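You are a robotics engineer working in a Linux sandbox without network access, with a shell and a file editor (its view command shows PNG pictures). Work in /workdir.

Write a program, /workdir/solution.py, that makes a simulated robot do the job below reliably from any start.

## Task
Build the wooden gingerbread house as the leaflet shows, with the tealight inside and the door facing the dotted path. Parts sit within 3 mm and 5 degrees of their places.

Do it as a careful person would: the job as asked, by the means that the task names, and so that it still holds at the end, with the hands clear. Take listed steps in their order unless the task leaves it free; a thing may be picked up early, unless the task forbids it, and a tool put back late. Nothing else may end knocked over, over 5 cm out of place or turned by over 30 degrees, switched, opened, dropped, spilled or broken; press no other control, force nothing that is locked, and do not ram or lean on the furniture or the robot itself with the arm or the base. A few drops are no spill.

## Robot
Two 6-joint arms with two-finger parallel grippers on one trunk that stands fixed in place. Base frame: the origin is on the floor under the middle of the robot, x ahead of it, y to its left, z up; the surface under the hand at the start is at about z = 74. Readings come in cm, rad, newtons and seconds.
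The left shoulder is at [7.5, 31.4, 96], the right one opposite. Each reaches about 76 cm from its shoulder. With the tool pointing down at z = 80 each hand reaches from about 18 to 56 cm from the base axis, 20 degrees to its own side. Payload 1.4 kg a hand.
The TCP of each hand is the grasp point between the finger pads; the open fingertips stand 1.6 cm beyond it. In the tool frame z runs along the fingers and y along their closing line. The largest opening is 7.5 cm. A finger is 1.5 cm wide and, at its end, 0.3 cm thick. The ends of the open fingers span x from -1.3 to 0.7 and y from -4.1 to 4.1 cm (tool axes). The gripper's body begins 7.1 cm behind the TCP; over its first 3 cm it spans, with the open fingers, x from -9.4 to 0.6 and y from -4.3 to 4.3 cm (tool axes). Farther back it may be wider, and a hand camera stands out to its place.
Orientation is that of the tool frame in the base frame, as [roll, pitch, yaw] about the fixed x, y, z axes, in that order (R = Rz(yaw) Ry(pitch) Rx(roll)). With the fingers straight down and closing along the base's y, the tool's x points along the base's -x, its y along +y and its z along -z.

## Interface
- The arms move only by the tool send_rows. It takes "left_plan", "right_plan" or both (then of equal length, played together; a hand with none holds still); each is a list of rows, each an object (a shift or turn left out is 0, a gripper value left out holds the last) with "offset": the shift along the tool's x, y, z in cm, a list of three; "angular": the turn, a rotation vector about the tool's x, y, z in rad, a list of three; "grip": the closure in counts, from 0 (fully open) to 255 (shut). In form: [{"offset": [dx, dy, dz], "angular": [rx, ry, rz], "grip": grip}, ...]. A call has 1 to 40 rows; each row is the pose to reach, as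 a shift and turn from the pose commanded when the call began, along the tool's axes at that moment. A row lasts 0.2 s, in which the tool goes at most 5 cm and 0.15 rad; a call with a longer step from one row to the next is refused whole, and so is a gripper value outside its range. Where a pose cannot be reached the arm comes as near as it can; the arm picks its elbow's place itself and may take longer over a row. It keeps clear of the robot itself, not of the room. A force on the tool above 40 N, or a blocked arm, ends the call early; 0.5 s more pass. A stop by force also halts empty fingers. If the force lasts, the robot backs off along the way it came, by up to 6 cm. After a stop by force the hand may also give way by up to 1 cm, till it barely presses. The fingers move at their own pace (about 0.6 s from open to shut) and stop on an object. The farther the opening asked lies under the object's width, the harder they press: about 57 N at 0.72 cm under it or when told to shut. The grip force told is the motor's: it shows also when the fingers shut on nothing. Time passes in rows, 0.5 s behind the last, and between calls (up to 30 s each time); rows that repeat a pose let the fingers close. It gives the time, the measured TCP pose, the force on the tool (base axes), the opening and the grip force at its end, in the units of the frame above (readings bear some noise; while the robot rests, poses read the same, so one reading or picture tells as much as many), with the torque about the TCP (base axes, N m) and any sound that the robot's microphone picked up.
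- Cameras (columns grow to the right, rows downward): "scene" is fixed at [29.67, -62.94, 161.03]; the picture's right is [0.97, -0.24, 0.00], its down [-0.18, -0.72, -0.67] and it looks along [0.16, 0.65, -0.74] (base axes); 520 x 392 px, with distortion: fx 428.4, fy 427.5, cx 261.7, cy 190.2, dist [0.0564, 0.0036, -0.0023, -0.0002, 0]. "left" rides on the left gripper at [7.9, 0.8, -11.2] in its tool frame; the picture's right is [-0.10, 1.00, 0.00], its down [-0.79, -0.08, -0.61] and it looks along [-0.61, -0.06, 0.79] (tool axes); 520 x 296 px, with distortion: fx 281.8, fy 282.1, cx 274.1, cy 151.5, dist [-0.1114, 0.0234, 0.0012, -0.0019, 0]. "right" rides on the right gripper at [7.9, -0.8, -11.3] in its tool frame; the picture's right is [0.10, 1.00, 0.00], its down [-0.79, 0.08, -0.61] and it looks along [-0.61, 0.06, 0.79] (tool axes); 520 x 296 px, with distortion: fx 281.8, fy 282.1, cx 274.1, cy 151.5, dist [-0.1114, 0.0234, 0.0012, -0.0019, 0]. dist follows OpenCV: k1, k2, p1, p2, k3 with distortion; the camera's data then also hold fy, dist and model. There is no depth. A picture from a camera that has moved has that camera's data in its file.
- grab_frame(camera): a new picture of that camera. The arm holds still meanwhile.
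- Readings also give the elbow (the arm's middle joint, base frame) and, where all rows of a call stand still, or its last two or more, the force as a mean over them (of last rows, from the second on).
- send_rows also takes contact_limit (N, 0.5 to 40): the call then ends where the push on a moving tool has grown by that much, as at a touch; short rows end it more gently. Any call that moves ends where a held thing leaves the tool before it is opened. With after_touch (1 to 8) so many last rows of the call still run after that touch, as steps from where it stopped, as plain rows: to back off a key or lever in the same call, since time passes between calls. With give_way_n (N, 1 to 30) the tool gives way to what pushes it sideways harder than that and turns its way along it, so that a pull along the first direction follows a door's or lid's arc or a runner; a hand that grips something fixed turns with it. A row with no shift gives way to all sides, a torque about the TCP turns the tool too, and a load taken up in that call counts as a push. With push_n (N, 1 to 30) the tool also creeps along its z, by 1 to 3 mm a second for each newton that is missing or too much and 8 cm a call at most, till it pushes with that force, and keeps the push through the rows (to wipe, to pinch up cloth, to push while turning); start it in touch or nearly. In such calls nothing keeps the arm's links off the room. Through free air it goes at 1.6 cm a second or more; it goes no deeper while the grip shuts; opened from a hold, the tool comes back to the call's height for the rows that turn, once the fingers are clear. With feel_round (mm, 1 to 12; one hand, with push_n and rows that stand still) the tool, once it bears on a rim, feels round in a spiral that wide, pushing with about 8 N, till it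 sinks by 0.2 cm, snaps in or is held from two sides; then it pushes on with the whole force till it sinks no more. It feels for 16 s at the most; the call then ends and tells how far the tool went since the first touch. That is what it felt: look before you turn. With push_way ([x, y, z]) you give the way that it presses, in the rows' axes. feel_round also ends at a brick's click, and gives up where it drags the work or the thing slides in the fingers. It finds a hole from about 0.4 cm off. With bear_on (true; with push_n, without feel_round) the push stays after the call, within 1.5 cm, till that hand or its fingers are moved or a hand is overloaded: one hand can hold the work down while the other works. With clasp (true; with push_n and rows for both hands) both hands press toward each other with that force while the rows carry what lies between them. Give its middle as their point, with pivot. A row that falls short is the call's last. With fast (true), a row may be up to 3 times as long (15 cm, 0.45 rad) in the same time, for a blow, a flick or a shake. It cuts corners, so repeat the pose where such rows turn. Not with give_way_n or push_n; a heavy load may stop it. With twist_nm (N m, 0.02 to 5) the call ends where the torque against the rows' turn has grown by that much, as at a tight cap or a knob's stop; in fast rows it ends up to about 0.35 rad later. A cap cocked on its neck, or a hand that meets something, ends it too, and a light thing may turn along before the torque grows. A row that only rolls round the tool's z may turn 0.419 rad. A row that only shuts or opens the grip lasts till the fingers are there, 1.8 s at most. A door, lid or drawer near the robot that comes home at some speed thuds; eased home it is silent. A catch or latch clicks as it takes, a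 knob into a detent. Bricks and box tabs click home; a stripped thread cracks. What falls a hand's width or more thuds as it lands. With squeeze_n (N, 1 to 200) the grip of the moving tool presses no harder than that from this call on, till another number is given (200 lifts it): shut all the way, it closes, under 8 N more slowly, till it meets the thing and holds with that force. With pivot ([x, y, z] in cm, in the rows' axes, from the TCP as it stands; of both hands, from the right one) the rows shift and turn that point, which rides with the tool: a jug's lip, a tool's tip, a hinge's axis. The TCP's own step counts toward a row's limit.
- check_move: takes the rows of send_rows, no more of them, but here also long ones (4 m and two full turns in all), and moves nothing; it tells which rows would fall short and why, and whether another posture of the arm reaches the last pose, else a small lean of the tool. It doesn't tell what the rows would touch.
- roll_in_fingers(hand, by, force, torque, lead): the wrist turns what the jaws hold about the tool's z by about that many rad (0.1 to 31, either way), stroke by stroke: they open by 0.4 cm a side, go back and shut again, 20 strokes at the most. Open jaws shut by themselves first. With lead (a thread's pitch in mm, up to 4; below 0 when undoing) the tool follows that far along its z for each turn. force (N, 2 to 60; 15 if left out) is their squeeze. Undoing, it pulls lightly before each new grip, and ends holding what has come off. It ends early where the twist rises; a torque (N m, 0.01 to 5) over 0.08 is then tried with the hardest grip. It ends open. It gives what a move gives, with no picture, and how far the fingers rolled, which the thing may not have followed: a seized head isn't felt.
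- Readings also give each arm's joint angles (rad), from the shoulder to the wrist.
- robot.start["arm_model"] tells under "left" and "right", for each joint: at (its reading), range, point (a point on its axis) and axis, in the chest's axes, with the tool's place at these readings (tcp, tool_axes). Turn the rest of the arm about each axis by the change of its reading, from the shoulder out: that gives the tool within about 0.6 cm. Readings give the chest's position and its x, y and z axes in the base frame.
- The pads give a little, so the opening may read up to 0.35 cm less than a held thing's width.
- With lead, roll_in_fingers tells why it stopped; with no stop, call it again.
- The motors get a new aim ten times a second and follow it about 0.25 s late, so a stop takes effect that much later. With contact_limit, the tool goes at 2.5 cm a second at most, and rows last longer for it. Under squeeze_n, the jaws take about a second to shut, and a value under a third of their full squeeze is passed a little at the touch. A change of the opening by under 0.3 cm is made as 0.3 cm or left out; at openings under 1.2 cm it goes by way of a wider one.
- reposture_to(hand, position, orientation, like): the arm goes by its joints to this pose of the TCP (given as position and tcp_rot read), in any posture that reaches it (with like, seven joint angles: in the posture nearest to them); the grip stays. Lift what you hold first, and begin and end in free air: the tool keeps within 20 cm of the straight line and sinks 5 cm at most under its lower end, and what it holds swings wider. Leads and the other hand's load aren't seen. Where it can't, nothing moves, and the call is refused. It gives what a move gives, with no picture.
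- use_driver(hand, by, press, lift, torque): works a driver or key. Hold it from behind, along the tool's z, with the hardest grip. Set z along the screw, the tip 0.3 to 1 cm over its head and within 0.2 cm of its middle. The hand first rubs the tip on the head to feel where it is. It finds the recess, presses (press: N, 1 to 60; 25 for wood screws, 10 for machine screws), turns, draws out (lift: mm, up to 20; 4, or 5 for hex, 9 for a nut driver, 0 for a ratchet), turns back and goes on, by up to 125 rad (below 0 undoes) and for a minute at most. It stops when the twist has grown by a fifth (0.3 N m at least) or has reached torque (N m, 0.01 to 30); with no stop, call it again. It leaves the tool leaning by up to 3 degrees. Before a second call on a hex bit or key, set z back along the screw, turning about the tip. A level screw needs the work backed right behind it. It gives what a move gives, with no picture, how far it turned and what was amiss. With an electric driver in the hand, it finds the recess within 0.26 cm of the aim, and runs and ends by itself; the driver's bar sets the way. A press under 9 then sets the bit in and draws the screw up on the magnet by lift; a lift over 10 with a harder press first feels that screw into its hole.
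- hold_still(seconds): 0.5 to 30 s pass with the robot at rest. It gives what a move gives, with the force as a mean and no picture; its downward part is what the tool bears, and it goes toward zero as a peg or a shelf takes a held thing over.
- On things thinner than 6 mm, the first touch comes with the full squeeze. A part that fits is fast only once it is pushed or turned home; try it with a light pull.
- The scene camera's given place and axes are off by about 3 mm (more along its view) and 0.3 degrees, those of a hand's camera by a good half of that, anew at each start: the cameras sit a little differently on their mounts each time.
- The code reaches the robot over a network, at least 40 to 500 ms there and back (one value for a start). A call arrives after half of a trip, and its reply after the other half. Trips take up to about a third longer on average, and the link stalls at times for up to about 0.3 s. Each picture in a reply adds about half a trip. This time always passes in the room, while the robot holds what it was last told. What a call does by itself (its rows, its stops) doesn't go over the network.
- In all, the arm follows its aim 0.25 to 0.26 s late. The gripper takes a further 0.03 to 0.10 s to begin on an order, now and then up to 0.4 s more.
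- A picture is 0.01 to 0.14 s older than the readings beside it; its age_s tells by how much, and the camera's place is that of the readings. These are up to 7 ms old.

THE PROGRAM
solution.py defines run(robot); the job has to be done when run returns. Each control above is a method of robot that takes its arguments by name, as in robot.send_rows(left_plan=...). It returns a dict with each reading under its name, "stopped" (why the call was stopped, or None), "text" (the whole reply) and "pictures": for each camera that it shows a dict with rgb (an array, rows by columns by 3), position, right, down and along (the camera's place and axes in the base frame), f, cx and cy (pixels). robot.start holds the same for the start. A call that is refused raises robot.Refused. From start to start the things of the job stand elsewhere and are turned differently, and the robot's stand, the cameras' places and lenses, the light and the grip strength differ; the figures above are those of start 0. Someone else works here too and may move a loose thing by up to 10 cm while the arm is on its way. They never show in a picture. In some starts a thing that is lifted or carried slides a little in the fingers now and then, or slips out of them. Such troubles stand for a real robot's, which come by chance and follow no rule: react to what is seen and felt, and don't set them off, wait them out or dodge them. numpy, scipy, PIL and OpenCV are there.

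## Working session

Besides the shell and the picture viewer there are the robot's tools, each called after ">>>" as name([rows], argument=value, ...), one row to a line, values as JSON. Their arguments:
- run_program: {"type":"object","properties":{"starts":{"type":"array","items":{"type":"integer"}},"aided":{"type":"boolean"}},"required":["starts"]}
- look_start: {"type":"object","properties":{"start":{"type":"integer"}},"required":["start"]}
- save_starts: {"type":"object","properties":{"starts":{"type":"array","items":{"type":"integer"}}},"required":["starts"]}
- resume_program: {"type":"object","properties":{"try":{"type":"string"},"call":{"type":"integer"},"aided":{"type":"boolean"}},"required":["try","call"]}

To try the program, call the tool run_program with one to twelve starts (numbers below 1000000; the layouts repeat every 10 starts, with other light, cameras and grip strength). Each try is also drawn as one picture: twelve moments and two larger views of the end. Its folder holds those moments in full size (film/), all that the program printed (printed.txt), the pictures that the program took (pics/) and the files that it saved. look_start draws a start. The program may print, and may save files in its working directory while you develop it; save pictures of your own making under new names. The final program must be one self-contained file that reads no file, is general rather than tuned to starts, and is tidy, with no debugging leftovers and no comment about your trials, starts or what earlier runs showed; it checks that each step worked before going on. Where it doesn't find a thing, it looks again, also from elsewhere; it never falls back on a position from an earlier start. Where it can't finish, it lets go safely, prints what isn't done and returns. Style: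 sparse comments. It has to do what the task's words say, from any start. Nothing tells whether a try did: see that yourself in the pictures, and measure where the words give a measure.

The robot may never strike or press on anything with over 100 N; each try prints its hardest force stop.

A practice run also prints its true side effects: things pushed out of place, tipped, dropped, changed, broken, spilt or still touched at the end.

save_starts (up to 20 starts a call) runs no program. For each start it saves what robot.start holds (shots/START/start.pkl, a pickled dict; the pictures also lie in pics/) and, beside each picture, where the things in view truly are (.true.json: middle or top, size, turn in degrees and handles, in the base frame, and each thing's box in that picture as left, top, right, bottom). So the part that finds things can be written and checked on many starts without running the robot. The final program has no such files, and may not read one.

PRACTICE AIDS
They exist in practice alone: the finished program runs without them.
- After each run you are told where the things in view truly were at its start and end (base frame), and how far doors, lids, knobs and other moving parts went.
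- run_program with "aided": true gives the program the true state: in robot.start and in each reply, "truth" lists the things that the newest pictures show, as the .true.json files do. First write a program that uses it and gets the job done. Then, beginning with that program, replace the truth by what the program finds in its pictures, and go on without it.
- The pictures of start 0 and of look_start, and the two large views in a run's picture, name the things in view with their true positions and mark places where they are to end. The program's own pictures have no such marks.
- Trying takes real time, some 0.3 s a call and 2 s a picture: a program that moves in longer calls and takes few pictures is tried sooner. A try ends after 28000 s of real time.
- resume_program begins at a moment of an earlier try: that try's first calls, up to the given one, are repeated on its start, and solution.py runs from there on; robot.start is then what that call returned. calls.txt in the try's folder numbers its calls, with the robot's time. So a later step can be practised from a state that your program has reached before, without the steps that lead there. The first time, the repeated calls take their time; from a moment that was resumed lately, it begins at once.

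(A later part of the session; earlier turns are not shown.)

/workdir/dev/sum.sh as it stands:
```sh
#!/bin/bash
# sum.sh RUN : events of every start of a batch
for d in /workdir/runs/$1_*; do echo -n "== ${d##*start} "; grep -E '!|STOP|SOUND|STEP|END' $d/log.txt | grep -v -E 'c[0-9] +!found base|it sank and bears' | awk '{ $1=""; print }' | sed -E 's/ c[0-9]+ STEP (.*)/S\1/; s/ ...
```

>>> run_program(starts=[170,171,172,173,174,175,176,177,178,179])

```text
start 170: the program ran to its end; ended at 1259 s after 634 calls; force stops 0; side effects: none; picture: runs/028_start170/film.png
truly, at the start (base frame, cm): snowy house base middle [57.7, 2.4, 77.8], turned -84.0 degrees; door gable middle [59.1, 37.8, 81.0], turned -82.0 degrees; window gable middle [60.6, 26.3, 81.0], turned -82.0 degrees; side wall middle [54.3, 37.2, 77.9], turned -82.0 degrees; side wall middle [55.8, 25.7, 77.9], turned -82.0 degrees; roof panel middle [51.6, -17.4, 75.2], turned -88.0 degrees; roof panel middle [51.2, -29.5, 75.2], turned -91.0 degrees; ridge bar middle [67.7, -17.9, 75.2], turned -12.0 degrees; chimney middle [62.7, -34.8, 75.6], turned -100.0 degrees; battery tealight middle [42.5, 11.2, 75.8], turned -110.0 degrees; wooden fir middle [36.4, 19.5, 77.1], turned -61.0 degrees; wooden fir middle [44.5, 29.1, 77.1], turned -108.0 degrees; striped lamp post middle [49.1, 35.9, 77.1], turned -84.0 degrees
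truly, at the end (base frame, cm): snowy house base middle [57.7, 2.4, 77.8], turned -84.0 degrees; door gable middle [55.5, 2.1, 81.8], turned -84.0 degrees; window gable middle [65.4, 3.1, 81.8], turned -84.0 degrees; side wall middle [60.9, -1.8, 78.7], turned 6.0 degrees; side wall middle [59.9, 7.1, 78.7], turned 6.0 degrees; roof panel middle [59.9, 7.0, 84.2], turned 96.0 degrees; roof panel middle [60.9, -1.7, 84.2], turned -84.0 degrees; ridge bar middle [60.3, 2.6, 87.6], turned 96.0 degrees; chimney middle [60.2, 2.6, 89.1], turned -9.0 degrees; wooden fir middle [51.3, -5.5, 78.7], turned -52.0 degrees; wooden fir middle [49.8, 8.7, 78.7], turned -67.0 degrees; striped lamp post middle [49.1, 4.5, 78.7], turned 124.0 degrees

start 171: the program ran to its end; ended at 1196 s after 588 calls; force stops 0; side effects: none; picture: runs/028_start171/film.png
truly, at the start (base frame, cm): snowy house base middle [52.3, 2.9, 77.8], turned -96.0 degrees; door gable middle [58.1, 33.5, 81.0], turned -90.0 degrees; window gable middle [58.0, 21.9, 81.0], turned -90.0 degrees; side wall middle [53.3, 33.6, 77.9], turned -90.0 degrees; side wall middle [53.2, 22.0, 77.9], turned -90.0 degrees; roof panel middle [50.8, -14.7, 75.2], turned -93.0 degrees; roof panel middle [42.7, -31.0, 75.2], turned -110.0 degrees; ridge bar middle [63.0, -18.5, 75.2], turned 3.0 degrees; chimney middle [56.5, -30.3, 75.6], turned -103.0 degrees; battery tealight middle [36.0, 15.1, 75.8], turned -97.0 degrees; wooden fir middle [38.9, 21.1, 77.1], turned -107.0 degrees; wooden fir middle [36.9, 30.1, 77.1], turned -119.0 degrees; striped lamp post middle [47.2, 35.9, 77.1], turned -85.0 degrees; slotted wall holder middle [55.6, 27.7, 75.1], turned -90.0 degrees
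truly, at the end (base frame, cm): snowy house base middle [52.3, 2.9, 77.8], turned -96.0 degrees; door gable middle [50.1, 3.2, 81.8], turned -97.0 degrees; window gable middle [60.0, 2.1, 81.8], turned -97.0 degrees; side wall middle [55.5, 7.1, 78.7], turned 173.0 degrees; roof panel middle [55.5, 7.0, 84.2], turned 83.0 degrees; roof panel middle [54.6, -1.7, 84.2], turned -97.0 degrees; ridge bar middle [55.1, 2.6, 87.6], turned 84.0 degrees; chimney middle [55.2, 2.6, 89.1], turned 16.0 degrees; wooden fir middle [46.0, 10.8, 78.7], turned -114.0 degrees; wooden fir middle [44.4, -3.3, 78.7], turned -26.0 degrees; striped lamp post middle [44.4, 6.8, 78.7], turned -78.0 degrees

start 172: the program ran to its end; ended at 1238 s after 616 calls; force stops 0; side effects: none; picture: runs/028_start172/film.png
truly, at the start (base frame, cm): snowy house base middle [49.2, 2.3, 77.8], turned -100.0 degrees; door gable middle [59.1, 33.8, 81.0], turned -80.0 degrees; window gable middle [61.2, 22.4, 81.0], turned -80.0 degrees; side wall middle [54.4, 33.0, 77.9], turned -80.0 degrees; side wall middle [56.5, 21.6, 77.9], turned -80.0 degrees; roof panel middle [45.3, -15.3, 75.2], turned -91.0 degrees; roof panel middle [45.9, -31.0, 75.2], turned -79.0 degrees; ridge bar middle [59.2, -18.1, 75.2], turned -22.0 degrees; chimney middle [71.6, -30.7, 75.6], turned -102.0 degrees; battery tealight middle [47.0, 17.5, 75.8], turned -90.0 degrees; wooden fir middle [43.5, 23.9, 77.1], turned -68.0 degrees; wooden fir middle [43.1, 30.4, 77.1], turned -84.0 degrees; striped lamp post middle [47.7, 36.3, 77.1], turned -67.0 degrees
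truly, at the end (base frame, cm): snowy house base middle [49.3, 2.3, 77.8], turned -100.0 degrees; door gable middle [47.0, 2.7, 81.8], turned -100.0 degrees; window gable middle [56.9, 1.0, 81.8], turned -100.0 degrees; side wall middle [51.2, -2.6, 78.7], turned -10.0 degrees; side wall middle [52.7, 6.2, 78.7], turned -10.0 degrees; roof panel middle [52.7, 6.1, 84.2], turned 80.0 degrees; roof panel middle [51.2, -2.5, 84.2], turned -100.0 degrees; ridge bar middle [52.1, 1.9, 87.6], turned 80.0 degrees; chimney middle [52.2, 1.9, 89.1], turned -25.0 degrees; wooden fir middle [43.5, 10.5, 78.7], turned -40.0 degrees; wooden fir middle [41.0, -3.5, 78.7], turned 13.0 degrees; striped lamp post middle [41.7, 6.6, 78.7], turned -66.0 degrees

start 173: the program ran to its end; ended at 1418 s after 617 calls; force stops 0; side effects: none; picture: runs/028_start173/film.png
truly, at the start (base frame, cm): snowy house base middle [50.6, 2.1, 77.8], turned -86.0 degrees; door gable middle [63.8, 31.9, 81.0], turned -93.0 degrees; window gable middle [63.2, 20.3, 81.0], turned -93.0 degrees; side wall middle [59.0, 32.1, 77.9], turned -93.0 degrees; side wall middle [58.4, 20.5, 77.9], turned -93.0 degrees; roof panel middle [47.3, -16.4, 75.2], turned -84.0 degrees; roof panel middle [47.0, -31.9, 75.2], turned -81.0 degrees; ridge bar middle [67.1, -14.1, 75.2], turned 16.0 degrees; chimney middle [57.7, -33.7, 75.6], turned -82.0 degrees; battery tealight middle [35.6, 12.3, 75.8], turned -95.0 degrees; wooden fir middle [37.5, 22.6, 77.1], turned -112.0 degrees; wooden fir middle [36.4, 29.9, 77.1], turned -114.0 degrees; striped lamp post middle [49.9, 39.3, 77.1], turned -108.0 degrees
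truly, at the end (base frame, cm): snowy house base middle [50.6, 2.1, 77.8], turned -86.0 degrees; door gable middle [48.3, 2.0, 81.8], turned -86.0 degrees; window gable middle [58.3, 2.7, 81.8], turned -86.0 degrees; side wall middle [53.0, 6.8, 78.7], turned -176.0 degrees; roof panel middle [53.6, -2.0, 84.2], turned -86.0 degrees; roof panel middle [53.1, 6.7, 84.2], turned 94.0 degrees; ridge bar middle [53.4, 2.5, 87.6], turned 94.0 degrees; chimney middle [53.5, 2.5, 89.1], turned 23.0 degrees; wooden fir middle [43.9, -5.5, 78.7], turned -5.0 degrees; wooden fir middle [42.9, 8.6, 78.7], turned 157.0 degrees; striped lamp post middle [42.1, 4.5, 78.7], turned 41.0 degrees

start 174: the program ran to its end; ended at 1328 s after 626 calls; force stops 0; side effects: none; picture: runs/028_start174/film.png
truly, at the start (base frame, cm): snowy house base middle [57.1, 3.1, 77.8], turned -85.0 degrees; door gable middle [59.7, 34.1, 81.0], turned -80.0 degrees; window gable middle [61.8, 22.7, 81.0], turned -80.0 degrees; side wall middle [55.0, 33.3, 77.9], turned -80.0 degrees; side wall middle [57.1, 21.9, 77.9], turned -80.0 degrees; roof panel middle [44.4, -17.3, 75.2], turned -93.0 degrees; roof panel middle [45.6, -31.8, 75.2], turned -70.0 degrees; ridge bar middle [65.2, -17.5, 75.2], turned -15.0 degrees; chimney middle [73.3, -18.6, 75.6], turned -84.0 degrees; battery tealight middle [44.4, 18.9, 75.8], turned -110.0 degrees; wooden fir middle [35.1, 18.6, 77.1], turned -126.0 degrees; wooden fir middle [38.4, 26.6, 77.1], turned -71.0 degrees; striped lamp post middle [48.2, 41.4, 77.1], turned -101.0 degrees; slotted wall holder middle [58.4, 28.0, 75.1], turned -80.0 degrees
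truly, at the end (base frame, cm): snowy house base middle [57.1, 3.1, 77.8], turned -85.0 degrees; door gable middle [54.9, 2.9, 81.8], turned -85.0 degrees; window gable middle [64.9, 3.8, 81.8], turned -85.0 degrees; side wall middle [60.3, -1.2, 78.7], turned 5.0 degrees; side wall middle [59.4, 7.8, 78.7], turned 5.0 degrees; roof panel middle [59.5, 7.7, 84.2], turned 95.0 degrees; roof panel middle [60.2, -1.1, 84.2], turned -85.0 degrees; ridge bar middle [59.8, 3.2, 87.6], turned -85.0 degrees; chimney middle [59.7, 3.2, 89.1], turned -66.0 degrees; wooden fir middle [50.7, -4.6, 78.7], turned -116.0 degrees; wooden fir middle [49.4, 9.5, 78.7], turned -95.0 degrees; striped lamp post middle [48.7, 5.3, 78.7], turned -144.0 degrees

start 175: the program ran to its end; ended at 1185 s after 583 calls; force stops 0; side effects: none; picture: runs/028_start175/film.png
truly, at the start (base frame, cm): snowy house base middle [50.4, 3.5, 77.8], turned -92.0 degrees; door gable middle [63.1, 33.5, 81.0], turned -82.0 degrees; window gable middle [64.7, 22.0, 81.0], turned -82.0 degrees; side wall middle [58.3, 32.8, 77.9], turned -82.0 degrees; side wall middle [59.9, 21.4, 77.9], turned -82.0 degrees; roof panel middle [44.0, -14.6, 75.2], turned -89.0 degrees; roof panel middle [40.3, -27.1, 75.2], turned -87.0 degrees; ridge bar middle [61.5, -17.3, 75.2], turned -38.0 degrees; chimney middle [65.0, -33.6, 75.6], turned -63.0 degrees; battery tealight middle [45.2, 17.7, 75.8], turned -84.0 degrees; wooden fir middle [49.0, 23.5, 77.1], turned -59.0 degrees; wooden fir middle [35.5, 26.6, 77.1], turned -113.0 degrees; striped lamp post middle [47.9, 28.9, 77.1], turned -69.0 degrees
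truly, at the end (base frame, cm): snowy house base middle [50.4, 3.5, 77.8], turned -92.0 degrees; door gable middle [48.1, 3.5, 81.8], turned -92.0 degrees; window gable middle [58.1, 3.2, 81.8], turned -92.0 degrees; side wall middle [53.3, 7.9, 78.7], turned -2.0 degrees; roof panel middle [53.3, 7.7, 84.2], turned 88.0 degrees; roof panel middle [53.0, -1.0, 84.2], turned -92.0 degrees; ridge bar middle [53.2, 3.3, 87.6], turned -92.0 degrees; chimney middle [53.2, 3.2, 89.1], turned -16.0 degrees; wooden fir middle [43.5, 10.8, 78.7], turned -13.0 degrees; wooden fir middle [43.0, -3.4, 78.7], turned 0.0 degrees; striped lamp post middle [42.2, 6.7, 78.7], turned -77.0 degrees

start 176: the program ran to its end; ended at 1216 s after 592 calls; force stops 0; side effects: none; picture: runs/028_start176/film.png
truly, at the start (base frame, cm): snowy house base middle [54.8, 3.2, 77.8], turned -90.0 degrees; door gable middle [60.4, 34.4, 81.0], turned -85.0 degrees; window gable middle [61.4, 22.8, 81.0], turned -85.0 degrees; side wall middle [55.6, 33.9, 77.9], turned -85.0 degrees; side wall middle [56.7, 22.4, 77.9], turned -85.0 degrees; roof panel middle [45.7, -15.6, 75.2], turned -71.0 degrees; roof panel middle [43.3, -29.5, 75.2], turned -99.0 degrees; ridge bar middle [63.3, -20.0, 75.2], turned 12.0 degrees; chimney middle [73.3, -25.9, 75.6], turned -58.0 degrees; battery tealight middle [38.3, 11.2, 75.8], turned -59.0 degrees; wooden fir middle [40.2, 19.3, 77.1], turned -96.0 degrees; wooden fir middle [40.6, 32.8, 77.1], turned -110.0 degrees; striped lamp post middle [47.3, 29.3, 77.1], turned -117.0 degrees; slotted wall holder middle [58.5, 28.4, 75.1], turned -85.0 degrees
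truly, at the end (base frame, cm): snowy house base middle [54.8, 3.2, 77.8], turned -90.0 degrees; door gable middle [52.6, 3.2, 81.8], turned -90.0 degrees; window gable middle [62.6, 3.1, 81.8], turned -90.0 degrees; side wall middle [57.5, -1.3, 78.7], turned -1.0 degrees; side wall middle [57.6, 7.7, 78.7], turned 0.0 degrees; roof panel middle [57.6, 7.5, 84.2], turned 90.0 degrees; roof panel middle [57.6, -1.2, 84.2], turned -90.0 degrees; ridge bar middle [57.7, 3.2, 87.6], turned 89.0 degrees; chimney middle [57.8, 3.2, 89.1], turned -18.0 degrees; wooden fir middle [47.6, -3.8, 78.7], turned -99.0 degrees; wooden fir middle [47.7, 10.4, 78.7], turned 135.0 degrees; striped lamp post middle [46.6, 6.3, 78.7], turned -156.0 degrees

start 177: the program ran to its end; ended at 1160 s after 576 calls; force stops 0; side effects: none; picture: runs/028_start177/film.png
truly, at the start (base frame, cm): snowy house base middle [49.0, 0.3, 77.8], turned -91.0 degrees; door gable middle [60.8, 30.7, 81.0], turned -98.0 degrees; window gable middle [59.2, 19.2, 81.0], turned -98.0 degrees; side wall middle [56.1, 31.4, 77.9], turned -98.0 degrees; side wall middle [54.5, 19.9, 77.9], turned -98.0 degrees; roof panel middle [47.8, -17.0, 75.2], turned -95.0 degrees; roof panel middle [44.9, -29.8, 75.2], turned -95.0 degrees; ridge bar middle [63.0, -18.6, 75.2], turned -14.0 degrees; chimney middle [71.7, -29.1, 75.6], turned -73.0 degrees; battery tealight middle [45.6, 14.9, 75.8], turned -112.0 degrees; wooden fir middle [40.4, 22.2, 77.1], turned -53.0 degrees; wooden fir middle [47.7, 25.4, 77.1], turned -65.0 degrees; striped lamp post middle [37.5, 28.2, 77.1], turned -89.0 degrees
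truly, at the end (base frame, cm): snowy house base middle [49.1, 0.3, 77.8], turned -91.0 degrees; door gable middle [46.8, 0.4, 81.8], turned -91.0 degrees; window gable middle [56.8, 0.2, 81.8], turned -91.0 degrees; side wall middle [51.7, -4.3, 78.7], turned 178.0 degrees; side wall middle [51.9, 4.7, 78.7], turned -2.0 degrees; roof panel middle [51.9, 4.7, 84.2], turned 89.0 degrees; roof panel middle [51.6, -4.1, 84.2], turned -91.0 degrees; ridge bar middle [51.8, 0.2, 87.6], turned -91.0 degrees; chimney middle [51.8, 0.1, 89.1], turned 7.0 degrees; wooden fir middle [42.1, 7.6, 78.7], turned -11.0 degrees; wooden fir middle [41.7, -6.6, 78.7], turned 30.0 degrees; striped lamp post middle [40.9, 3.5, 78.7], turned -144.0 degrees

start 178: the program ran to its end; ended at 1156 s after 589 calls; force stops 0; side effects: none; picture: runs/028_start178/film.png
truly, at the start (base frame, cm): snowy house base middle [49.3, 12.8, 77.8], turned -85.0 degrees; door gable middle [60.4, 43.9, 81.0], turned -68.0 degrees; window gable middle [64.8, 33.2, 81.0], turned -68.0 degrees; side wall middle [55.9, 42.1, 77.9], turned -68.0 degrees; side wall middle [60.4, 31.4, 77.9], turned -68.0 degrees; roof panel middle [46.3, -7.2, 75.2], turned -84.0 degrees; roof panel middle [50.1, -22.0, 75.2], turned -72.0 degrees; ridge bar middle [63.3, -6.4, 75.2], turned -13.0 degrees; chimney middle [64.5, -19.8, 75.6], turned -93.0 degrees; battery tealight middle [48.0, 29.2, 75.8], turned -120.0 degrees; wooden fir middle [39.5, 27.4, 77.1], turned -95.0 degrees; wooden fir middle [42.4, 38.7, 77.1], turned -58.0 degrees; striped lamp post middle [47.7, 42.6, 77.1], turned -54.0 degrees
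truly, at the end (base frame, cm): snowy house base middle [49.3, 12.8, 77.8], turned -85.0 degrees; door gable middle [47.1, 12.7, 81.8], turned -85.0 degrees; window gable middle [57.0, 13.4, 81.8], turned -86.0 degrees; side wall middle [51.7, 17.5, 78.7], turned 4.0 degrees; roof panel middle [52.5, 8.7, 84.2], turned -86.0 degrees; roof panel middle [51.7, 17.4, 84.2], turned 94.0 degrees; ridge bar middle [52.1, 13.0, 87.6], turned -85.0 degrees; chimney middle [52.1, 13.0, 89.1], turned -16.0 degrees; wooden fir middle [42.7, 5.2, 78.7], turned 37.0 degrees; wooden fir middle [41.6, 19.3, 78.7], turned -164.0 degrees; striped lamp post middle [40.8, 15.1, 78.7], turned 1.0 degrees

start 179: the program ran to its end; ended at 1780 s after 680 calls; force stops 0; side effects: none; picture: runs/028_start179/film.png
truly, at the start (base frame, cm): snowy house base middle [57.6, 2.3, 77.8], turned -100.0 degrees; door gable middle [61.1, 33.4, 81.0], turned -102.0 degrees; window gable middle [58.7, 22.1, 81.0], turned -102.0 degrees; side wall middle [56.4, 34.4, 77.9], turned -102.0 degrees; side wall middle [54.0, 23.1, 77.9], turned -102.0 degrees; roof panel middle [50.4, -16.6, 75.2], turned -100.0 degrees; roof panel middle [42.3, -30.3, 75.2], turned -89.0 degrees; ridge bar middle [61.8, -18.5, 75.2], turned -10.0 degrees; chimney middle [54.3, -30.1, 75.6], turned -79.0 degrees; battery tealight middle [43.1, 18.4, 75.8], turned -104.0 degrees; wooden fir middle [40.3, 24.7, 77.1], turned -83.0 degrees; wooden fir middle [42.0, 29.9, 77.1], turned -93.0 degrees; striped lamp post middle [46.1, 34.9, 77.1], turned -123.0 degrees; slotted wall holder middle [57.5, 28.2, 75.1], turned -102.0 degrees
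truly, at the end (base frame, cm): snowy house base middle [57.6, 2.3, 77.8], turned -100.0 degrees; door gable middle [55.4, 2.7, 81.8], turned -100.0 degrees; window gable middle [65.2, 0.9, 81.8], turned -100.0 degrees; side wall middle [61.1, 6.2, 78.7], turned 170.0 degrees; roof panel middle [61.1, 6.1, 84.2], turned 80.0 degrees; roof panel middle [59.7, -2.5, 84.2], turned -100.0 degrees; ridge bar middle [60.3, 1.8, 87.6], turned 80.0 degrees; chimney middle [60.4, 1.8, 89.1], turned 27.0 degrees; wooden fir middle [49.3, -3.4, 78.7], turned -37.0 degrees; wooden fir middle [51.8, 10.5, 78.7], turned -68.0 degrees; striped lamp post middle [50.0, 6.7, 78.7], turned -60.0 degrees
```

```bash
cd /workdir && bash dev/sum.sh 028; cat runs/028_*/printed.txt; cp -r src /tmp/src_028
```

```text
== 170 S-1; c634 END;
== 171 S-1; c588 END;
== 172 S-1; c616 END;
== 173 S-1; c154 gone holder 31 224; c156 found holder;S3; c617 END;
== 174 S-1; c333 STOP send_rows stopped in row 15 (left hand): the held thing lef; c334 T:left arm: stopped in row 15 (left hand): the held thing left t; c345 found roof panel;S7; c626 END;
== 175 S-1; c583 END;
== 176 S-1; c10 found base;S0; c592 END;
== 177 S-1; c576 END;
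== 178 S-1; c47 slip [-0.02 -0.15 0.13 -1.7 0.0 0.3] 101 -> 125;S1; c589 END;
== 179 S-1; c97 gone holder 19 159;S2; c150 T:right arm: cannot get there; c150 T:the side wall is not to be seen; c162 T:right arm: cannot get there; c162 T:the side wall is not to be seen; c170 T:left arm: cannot get there; c174 T:the side wall is not to be seen; c202 found holder;S3; c680 END;
```

```bash
cd /workdir && ls && wc -l src/* && cat src/j_job.py
```

```text
dev
my
pics
runs
shots
solution.py
src
start0
   84 src/a_geom.py
  150 src/b_render.py
  154 src/c_models.py
  237 src/d_fit.py
   77 src/e_kin.py
  275 src/f_arm.py
  162 src/g_plan.py
  110 src/h_find.py
  165 src/i_see.py
  410 src/j_job.py
 1824 total


# ---------------------------------------------------------------- the job

HOVER = .3
# Posts to look from: swing, reach, height, pitch, roll and twist.
SURVEY = [(-25, 28, 100, 5), (-25, 34, 94, 22, 12, -15), (-5, 30, 96, 0, -15, -30), (0, 38, 100, 18),
          (-50, 30, 102, 5), (-40, 42, 101, 15), (22, 28, 100, 5)]


def grip_tolerance(name):
    return (.3, .1, .2, 2, 4, 2) if name == 'side wall' else (.15, .1, .15, 2, 4, 8 if name in ROUND else 3)


def fit_tolerance(name):
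    if name in ROUND:
        return .08, .08, .15, 2, 2, 30
    return (.1, .1, .15, 1.5, .8, .8) if name in WALLS else (.1, .07, .15, 1, 2, .7)


def sits(name, place, T, slack=1.):
    return within(place, T, (.3, .3, .25, 4, 4, 180 if name in ROUND else 4), slack)


def knowledge(picture, camera, part, bodies):
    """What a picture from there would tell about the part's pose among the other bodies."""
    eye = Frame(camera)
    edges = Edges(View(picture, eye), [part] + bodies, most=150)
    H = np.diag(np.tile(sizes([1, 1, 1, 10, 10, 10]) ** -2, 2))
    if len(edges.owner):
        J = edges.slopes([part.chain[0], eye]) * np.minimum(edges.strength, 1.2)[:, None]
        H += J.T @ J / 4
    return np.linalg.inv(np.linalg.inv(H)[:6, :6])


class Job(Room):
    def __init__(self, robot):
        super().__init__(robot)
        self.grips = {name: Grips(name) for name in PINCH}

    # ---- moving

    def move(self, arm, q, widths=(2, 1)):
        """Goes to these joint readings if there is a clear way."""
        for wanted in widths:
            stops = route(arm, q, self.fixed(arm.held) + self.other(arm).bodies(), wanted)
            if stops is not None:
                arm.travel(stops)
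                return True
        return False

    def park(self, arm):
        goal = tucked(arm, 45)
        return abs(arm.q - goal).max() < .1 or self.move(arm, goal)

    def go(self, arm, q):
        other = self.other(arm)
        if arm.ease(q) < -.05 or clearances(*arm.balls(q, arm.width), self.fixed(arm.held)).min() < 0:
            raise Trouble(f'{arm.side} arm: cannot get there')
        if clearances(*arm.balls(q, arm.width), other.bodies(), 6).min() > 5 and self.move(arm, q, [2]):
            return
        if not self.park(other) and self.park(arm):
            self.park(other)
        if clearances(*arm.balls(q, arm.width), other.bodies()).min() < 1 or not self.move(arm, q):
            raise Trouble(f'{arm.side} arm: no clear way')

    def approach(self, arm, q, focus):
        """Goes there by way of a look from farther off, in case something has been moved."""
        posts = self.posts(arm, focus, (25, 40, 55), (30,))
        posts = posts[np.argsort(norm(posts - q, axis=1))[:20]]
        posts = posts[clearances(*arm.balls(posts, arm.width), self.fixed(arm.held), 4).min(-1) > 3.5]
        if len(posts):
            self.go(arm, posts[0])
            self.look(arm)
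        self.go(arm, q)

    def align(self, arm, riding, goal, tolerance, eyes):
        """Moves and looks by turns till the hand, or what it holds, is at the goal."""
        for slack in (1, 1, 1.2, 1.5, 2, 3):
            arm.reach(inv(arm.T) @ riding.T, goal(), tolerance)
            self.look(*eyes)
            if within(goal(), riding.T, tolerance, slack):
                return
        raise Trouble(f'{arm.side} arm: cannot be lined up')

    # ---- looking round

    def sight(self, arm):
        """Finds the base with one hand; gives the hand's place as seen from the base, and as read."""
        for post in SURVEY:
            self.go(arm, arm.post(*post))
            view = self.view(arm)
            arm.expect()
            if self.seek([view], self.base):
                return apply(inv(self.base.T), arm.tool.T[:3, 3]), arm.T[:3, 3]
        raise Trouble('the base is not to be seen')

    def begin(self):
        """The hands' readings are better in place than in turn, so it takes both to fix the base."""
        seen, read = np.transpose([self.sight(arm) for arm in self.arms.values()], (1, 0, 2)) @ (1, 1j, 0)
        yaw = np.angle((read[1] - read[0]) / (seen[1] - seen[0]))
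        spot = (read - seen * np.exp(1j * yaw)).mean()
        self.base.frame.T = shift(spot.real, spot.imag, TABLE) @ spin(EZ, yaw / DEG)
        self.lost.remove(self.base)
        for arm in self.arms.values():
            pictures = [self.robot.start['pictures'][arm.side]]
            for post in SURVEY[:3]:
                self.go(arm, arm.post(*post))
                view = self.view(arm)
                pictures.append(view.picture)
                arm.find_mount(pictures)
                self.study([view])

    def posts(self, arm, focus, slopes, distances):
        """Readings that aim the hand's camera at the focus, from all round."""
        cameras = np.array([shift(*focus) @ spin(EZ, azimuth) @ spin(EY, slope) @ shift(-far) @ spin(EX, roll)
                            for azimuth in range(-120, 121, 15) for slope in slopes
                            for far in distances for roll in (-25, 0, 25)]) @ SIGHT @ spin(EX, 8)
        posts = arm.joints_for(cameras @ inv(arm.mount.T))
        return posts[arm.ease(posts) > .03]

    def survey(self):
        """Looks round till nothing is missing: where it was seen last, then ever farther from there."""
        for thing in list(self.lost):
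            last = np.clip(thing.T[:2, 3], *WORKPLACE)
            spots = [last, last, *sorted(itertools.product((32, 60), (-28, 2, 32)), key=lambda spot: norm(spot - last))]
            for x, y in spots:
                if thing not in self.lost:
                    break
                arm = max(self.arms.values(), key=lambda arm: arm.outward * y + 12 * chance.normal() - 20 * bool(arm.held))
                posts = self.posts(arm, (x, y, TABLE), (45, 60, 75), (32, 38))
                posts = posts[arm.pose_at(posts)[:, 2, 3] > TABLE + 17]
                with contextlib.suppress(Trouble):
                    if len(posts):
                        self.go(arm, chance.choice(posts))
                        self.look(arm)
                if arm.has_lost():
                    raise Trouble(f'the {arm.held.name} slipped out')
        if self.base in self.lost:
            raise Trouble('the base is not to be seen')

    def watch(self, arm, part, hover, seat, elsewhere):
        """Puts the other hand's camera where it best sees the part come down; gives the arms to look with."""
        watcher, riding = self.other(arm), inv(part.frame.T)
        poses = arm.joints_for(np.array([hover @ riding, seat @ riding, seat @ riding @ shift(z=-BACK_OFF)]))
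        posts = np.vstack([watcher.q, self.posts(watcher, apply(hover, (0, 0, 1)), range(10, 61, 10), (24, 29, 35))])
        obstacles = self.fixed() + [body for q in (arm.q, *poses) for body in arm.bodies(q)]
        posts = posts[clearances(*watcher.balls(posts, watcher.width), obstacles).min(-1) > 2.4]

        ghost = Body(part.solids, Frame(hover))
        scenery = [Body(thing.solids, Frame(thing.T), tracked=thing in self.riders(self.minded))
                   for thing in self.things if thing is not part] + arm.bodies(poses[0])
        pictures = self.robot.start['pictures']
        known = knowledge(pictures[arm.side], hover @ riding @ arm.mount.T, ghost, scenery)

        def doubt(q):
            camera = watcher.pose_at(q) @ watcher.mount.T
            more = knowledge(pictures[watcher.side], camera, ghost, scenery + watcher.bodies(q))
            spread = np.diag(np.linalg.inv(known + more)) / sizes(fit_tolerance(part.name)) ** 2
            habit = .6 if (q == watcher.q).all() else 1
            if elsewhere and camera[:3, 2] @ (watcher.T @ watcher.mount.T)[:3, 2] > .85:
                habit = 6
            return spread[:5 if part.name in ROUND else 6].sum() * habit

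        picks = list(posts[:1])
        for _ in range(min(24, len(posts) - 1)):
            picks.append(posts[norm(posts[:, None] - np.array(picks), axis=2).min(1).argmax()])
        for q in sorted(picks, key=doubt):
            if self.move(watcher, q, [2]):
                return arm, watcher
        if not self.park(watcher):
            raise Trouble(f'{watcher.side} arm: no clear way back')
        return arm,

    # ---- taking

    def lift_of(self, part):
        if part in self.riders(self.base):
            return (part.depth + 1) * part.T[:3, 2]
        return (2.6 if part.name in WALLS else 1.5) * EZ

    def taking(self, arm, part):
        grips = self.grips[part.name]
        scores = grip_scores(arm, part.name, part.T @ grips.taken, self.lift_of(part), self.fixed(part))
        return np.where(grips.tipped & (part in self.riders(self.base)), -1, scores)

    def fetch(self, name, end, drop, relays=2):
        """Takes a part with a grip that also reaches its place, if need be by way of the other hand."""
        grips = self.grips[name]
        parts = [part for part in self.all(name) if part not in self.built + self.riders(*self.lost)]
        if not parts:
            raise Trouble(f'the {name} is not to be seen')
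        parts = [part for part in parts if part.T[2, 3] > max(other.T[2, 3] for other in parts) - .25]
        first = {(arm, part): self.taking(arm, part) for arm in self.arms.values() for part in parts}
        last = {(arm, part): grip_scores(arm, name, end @ grips.held, drop, self.fixed(part)) for arm, part in first}
        arm, part = max(first, key=lambda pair: grips.pair(first[pair], last[pair])[0])
        score, taken = grips.pair(first[arm, part], last[arm, part])
        if score < .15 and relays and name not in WALLS and self.relay(first, last, score + .1):
            return self.fetch(name, end, drop, relays - 1)
        if score < .15 and relays and name == 'side wall' and len(parts) == 2:
            # Standing in the opposite slot, the wall offers more grips than in the holder.
            place, depth = STEPS[2][1:]
            self.place(self.fetch(name, self.seat(name, place), drop, 0), place, depth)
            self.built.pop()
            return self.fetch(name, end, drop, 0)
        if score == -np.inf:
            raise Trouble(f'no hand reaches both the {name} and its place')
        self.pick(arm, part, taken)
        return arm

    def relay(self, first, last, least):
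        """Sets a part down where a hand can take it with a better grip, if there is such a spot."""
        taker = max(last, key=lambda pair: last[pair].max())[0]
        giver, part = max(first, key=lambda pair: first[pair].max() + .3 * (pair[0] is not taker))
        grips, others = self.grips[part.name], self.fixed(part)

        def rated(spot, bodies):
            given, taken = grips.pair(first[giver, part], grip_scores(giver, part.name, spot @ grips.held, 2 * EZ, bodies))
            onward = grips.pair(grip_scores(taker, part.name, spot @ grips.taken, 2 * EZ, bodies), last[taker, part])[0]
            weaker = min(given, onward)
            return weaker + .1 * (given + onward) - .01 * abs(spot[0, 3] - 38), weaker, taken, spot

        raised = [Body(body.solids, Frame(shift(z=2.5) @ body.T)) for body in others]
        points = filling(part.solids) + (0, 0, 2.5)
        spots = [shift(x, y, TABLE) @ spin(EZ, yaw) for x in range(28, 49, 4) for y in range(-20, 21, 4)
                 for yaw in range(0, period(part.name), 30)]
        spots = [spot for spot in spots if clearances(apply(spot, points), 0, raised).min() > 2]
        spots.sort(key=lambda spot: -rated(spot, [])[0])
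        options = [option for option in (rated(spot, others) for spot in spots[:30]) if option[1] > least]
        if options:
            taken, spot = max(options, key=lambda option: option[0])[2:]
            self.pick(giver, part, taken)
            self.set_down(giver, spot)
        return bool(options)

    def stand_off(self, arm, tool):
        steps = (3.5, 0), (2.5, 2), (0, 4), (1.5, 0), (0, 2), (0, 0)
        q = arm.joints_for(np.array([shift(z=rise) @ tool @ shift(z=-BACK_OFF - back) for back, rise in steps]))
        q = q[arm.ease(q) >= min(0, arm.ease(q[-1]))]
        return q[np.minimum(clearances(*arm.balls(q, arm.width), self.fixed()).min(-1), 1.3).argmax()]

    def pick(self, arm, part, taken):
        name, self.minded = part.name, part
        arm.jaws(opening(name))
        self.approach(arm, self.stand_off(arm, part.T @ taken), part.T[:3, 3])
        self.look(arm)
        for back in (BACK_OFF, 0):
            arm.way_out = arm.T
            self.align(arm, arm.tool, lambda: part.T @ taken @ shift(z=-back), grip_tolerance(name), [arm])
        arm.jaws(0)
        if not -.45 < arm.width - PINCH[name][1] < .3:
            self.lost += [carrier for carrier in (part, self.holder) if carrier.frame is part.chain[0]]
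            raise Trouble(f'the {name} is not in the fingers')
        if len(part.chain) == 1:
            part.origin = part.T
        arm.way_out = shift(*self.lift_of(part)) @ arm.T
        part.put(arm.tool, 2 * IN_HAND)
        arm.held, part.frame.T = part, pinched(name, part.frame.T)
        arm.withdraw()
        self.look(arm)
        part.put(arm.tool, IN_HAND)

    # ---- placing

    def face(self, arm, seat, drop):
        """Of the part's like sides, counts that one as its front which is easiest to bring to the seat."""
        part = arm.held
        frames = np.array([part.frame.T @ spin(EZ, yaw) for yaw in range(0, 360, period(part.name))])
        scores = grip_scores(arm, part.name, seat @ np.linalg.inv(frames), drop, self.fixed(part))
        part.frame.T = frames[scores.argmax()]
        return scores.max() > NO_MARGIN

    def set_down(self, arm, spot):
        part = arm.held
        self.face(arm, spot, 2 * EZ)
        self.go(arm, arm.joints_for(shift(z=2) @ spot @ inv(part.frame.T)))
        self.look(arm)
        arm.way_out = arm.T
        self.align(arm, part, lambda: shift(z=.5) @ spot, (.6, .6, .25, 1.5, 1.5, 5), [arm])
        arm.slide(shift(z=TABLE - part.T[2, 3] - .25) @ arm.T, pace=.3, free=False)
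        self.look(arm)
        part.lay(2 * ON_TABLE)
        arm.release()
        self.look(arm)
        part.put(None, ON_TABLE)

    def put_back(self, arm):
        part = arm.held
        if part.name not in WALLS:
            return self.set_down(arm, part.origin)
        self.minded = self.holder
        self.face(arm, self.holder.T @ part.origin, 3 * EZ)
        self.insert(arm, lambda: self.holder.T @ part.origin, 1.4)
        part.put(self.holder.frame, IN_HOLDER, part.origin)
        arm.release()

    def seat(self, name, place):
        """A place on the base, as the parts that carry it really stand."""
        under = {'roof panel': WALLS[1:], 'ridge bar': WALLS[1:], 'chimney': ['ridge bar']}.get(name, ())
        carriers, step = self.all(*under), np.zeros(6)
        if carriers:
            points = np.array([(place[0, 3], thing.home[1, 3], place[2, 3]) for thing in carriers])
            real = np.array([apply(thing.frame.T @ inv(thing.home), point) for thing, point in zip(carriers, points)])
            step[:3] = (real - points).mean(0)
            if len(carriers) == 2:
                step[3:] = np.cross(unit(points[1] - points[0]), unit(real[1] - real[0]))
        return self.base.T @ nudged(place, step)

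    def insert(self, arm, seat, depth):
        """Lowers the held part into a seat of that depth; gives the arms that see it."""
        part = arm.held

        def hover():
            drift = arm.dip(apply(seat(), (0, 0, depth)), -seat()[:3, 2])[1]
            return shift(*-HOVER * drift) @ seat() @ shift(*aside, depth + HOVER)

        self.approach(arm, arm.joints_for(seat() @ shift(z=depth + 1.5) @ inv(part.frame.T)), seat()[:3, 3])
        self.other(arm).jaws(7.5)
        for attempt in range(6):
            if attempt % 2 == 0:
                eyes = self.watch(arm, part, seat() @ shift(z=depth + HOVER), seat(), elsewhere=attempt > 0)
            aside = .015 * attempt * chance.normal(size=2)
            self.look(*eyes)
            self.align(arm, part, hover, fit_tolerance(part.name), eyes)
            arm.way_out = shift(*.4 * seat()[:3, 2]) @ arm.T
            self.sink(arm, seat, depth, eyes)
            if sits(part.name, seat(), part.T, 1.2):
                return eyes
            arm.withdraw()
        raise Trouble(f'the {part.name} does not go in')

    def sink(self, arm, seat, depth, eyes):
        """Enters by the shoulder alone, which adds no scatter, goes on straight, and presses where the part catches."""
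        part, stalls = arm.held, 0
        height = offset(seat(), part.T)[2]
        while height > .12 + .07 * stalls and stalls < 3 and norm(offset(seat(), part.T)[:2]) < .6:
            down, wanted = -seat()[:3, 2], min(height - .15, depth - .25)
            if stalls:
                arm.press(part.T[:3, 3], (1 + 4 * stalls) * down)
            elif height > depth - .25:
                arm.turn_by((height - depth + .5) * arm.dip(part.T[:3, 3], down)[0], free=False)
            else:
                stride = min(1.5, height + .2)
                wanted = height - .4 * stride
                arm.slide(seat() @ shift(z=height - stride) @ inv(part.T) @ arm.T, pace=.4, free=False)
            self.look(*eyes)
            height = offset(seat(), part.T)[2]
            stalls = stalls + 1 if height > wanted else 0

    def place(self, arm, place, depth):
        part, self.minded = arm.held, self.base
        seat = functools.partial(self.seat, part.name, place)
        if not self.face(arm, seat(), (depth + 1.5) * seat()[:3, 2]):
            self.put_back(arm)
            raise Trouble(f'this grip does not bring the {part.name} to its place')
        eyes = self.insert(arm, seat, depth)
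        part.put(self.base.frame, 3 * IN_PLACE)
        part.depth = depth
        arm.release()
        self.look(*eyes)
        if not sits(part.name, place, part.frame.T):
            raise Trouble(f'the {part.name} does not sit right')
        part.put(self.base.frame, IN_PLACE, place)
        self.built.append(part)

    # ---- the whole

    def recover(self):
        self.minded = None
        for arm in self.arms.values():
            if arm.has_lost():
                arm.held.lay(ASKEW)
                self.lost.append(arm.held)
                arm.held = None
            if not arm.held and arm.way_out is not None and arm.reply[arm.side + '_gripper_force'] > 10:
                arm.jaws(min(arm.width + 1.6, 7.5))
            arm.withdraw()

    def build(self, name, place, depth):
        for tries_left in range(6, -1, -1):
            try:
                self.recover()
                self.survey()
                end = self.seat(name, place)
                busy = [arm for arm in self.arms.values() if arm.held]
                return self.place(busy[0] if busy else self.fetch(name, end, (depth + 1.5) * end[:3, 2]), place, depth)
            except Trouble:
                if not tries_left:
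                    raise

    def leave(self):
        for arm in self.arms.values():
            with contextlib.suppress(Trouble):
                self.recover()
                if arm.held:
                    self.put_back(arm)
        for arm in 2 * list(self.arms.values()):
            with contextlib.suppress(Trouble):
                self.park(arm)


def run(robot):
    job = Job(robot)
    try:
        job.begin()
        for step in STEPS:
            job.build(*step)
    except Trouble as trouble:
        print(f'Stopped: {trouble}. Not in place:', ', '.join(step[0] for step in STEPS[len(job.built):]))
    job.leave()
```

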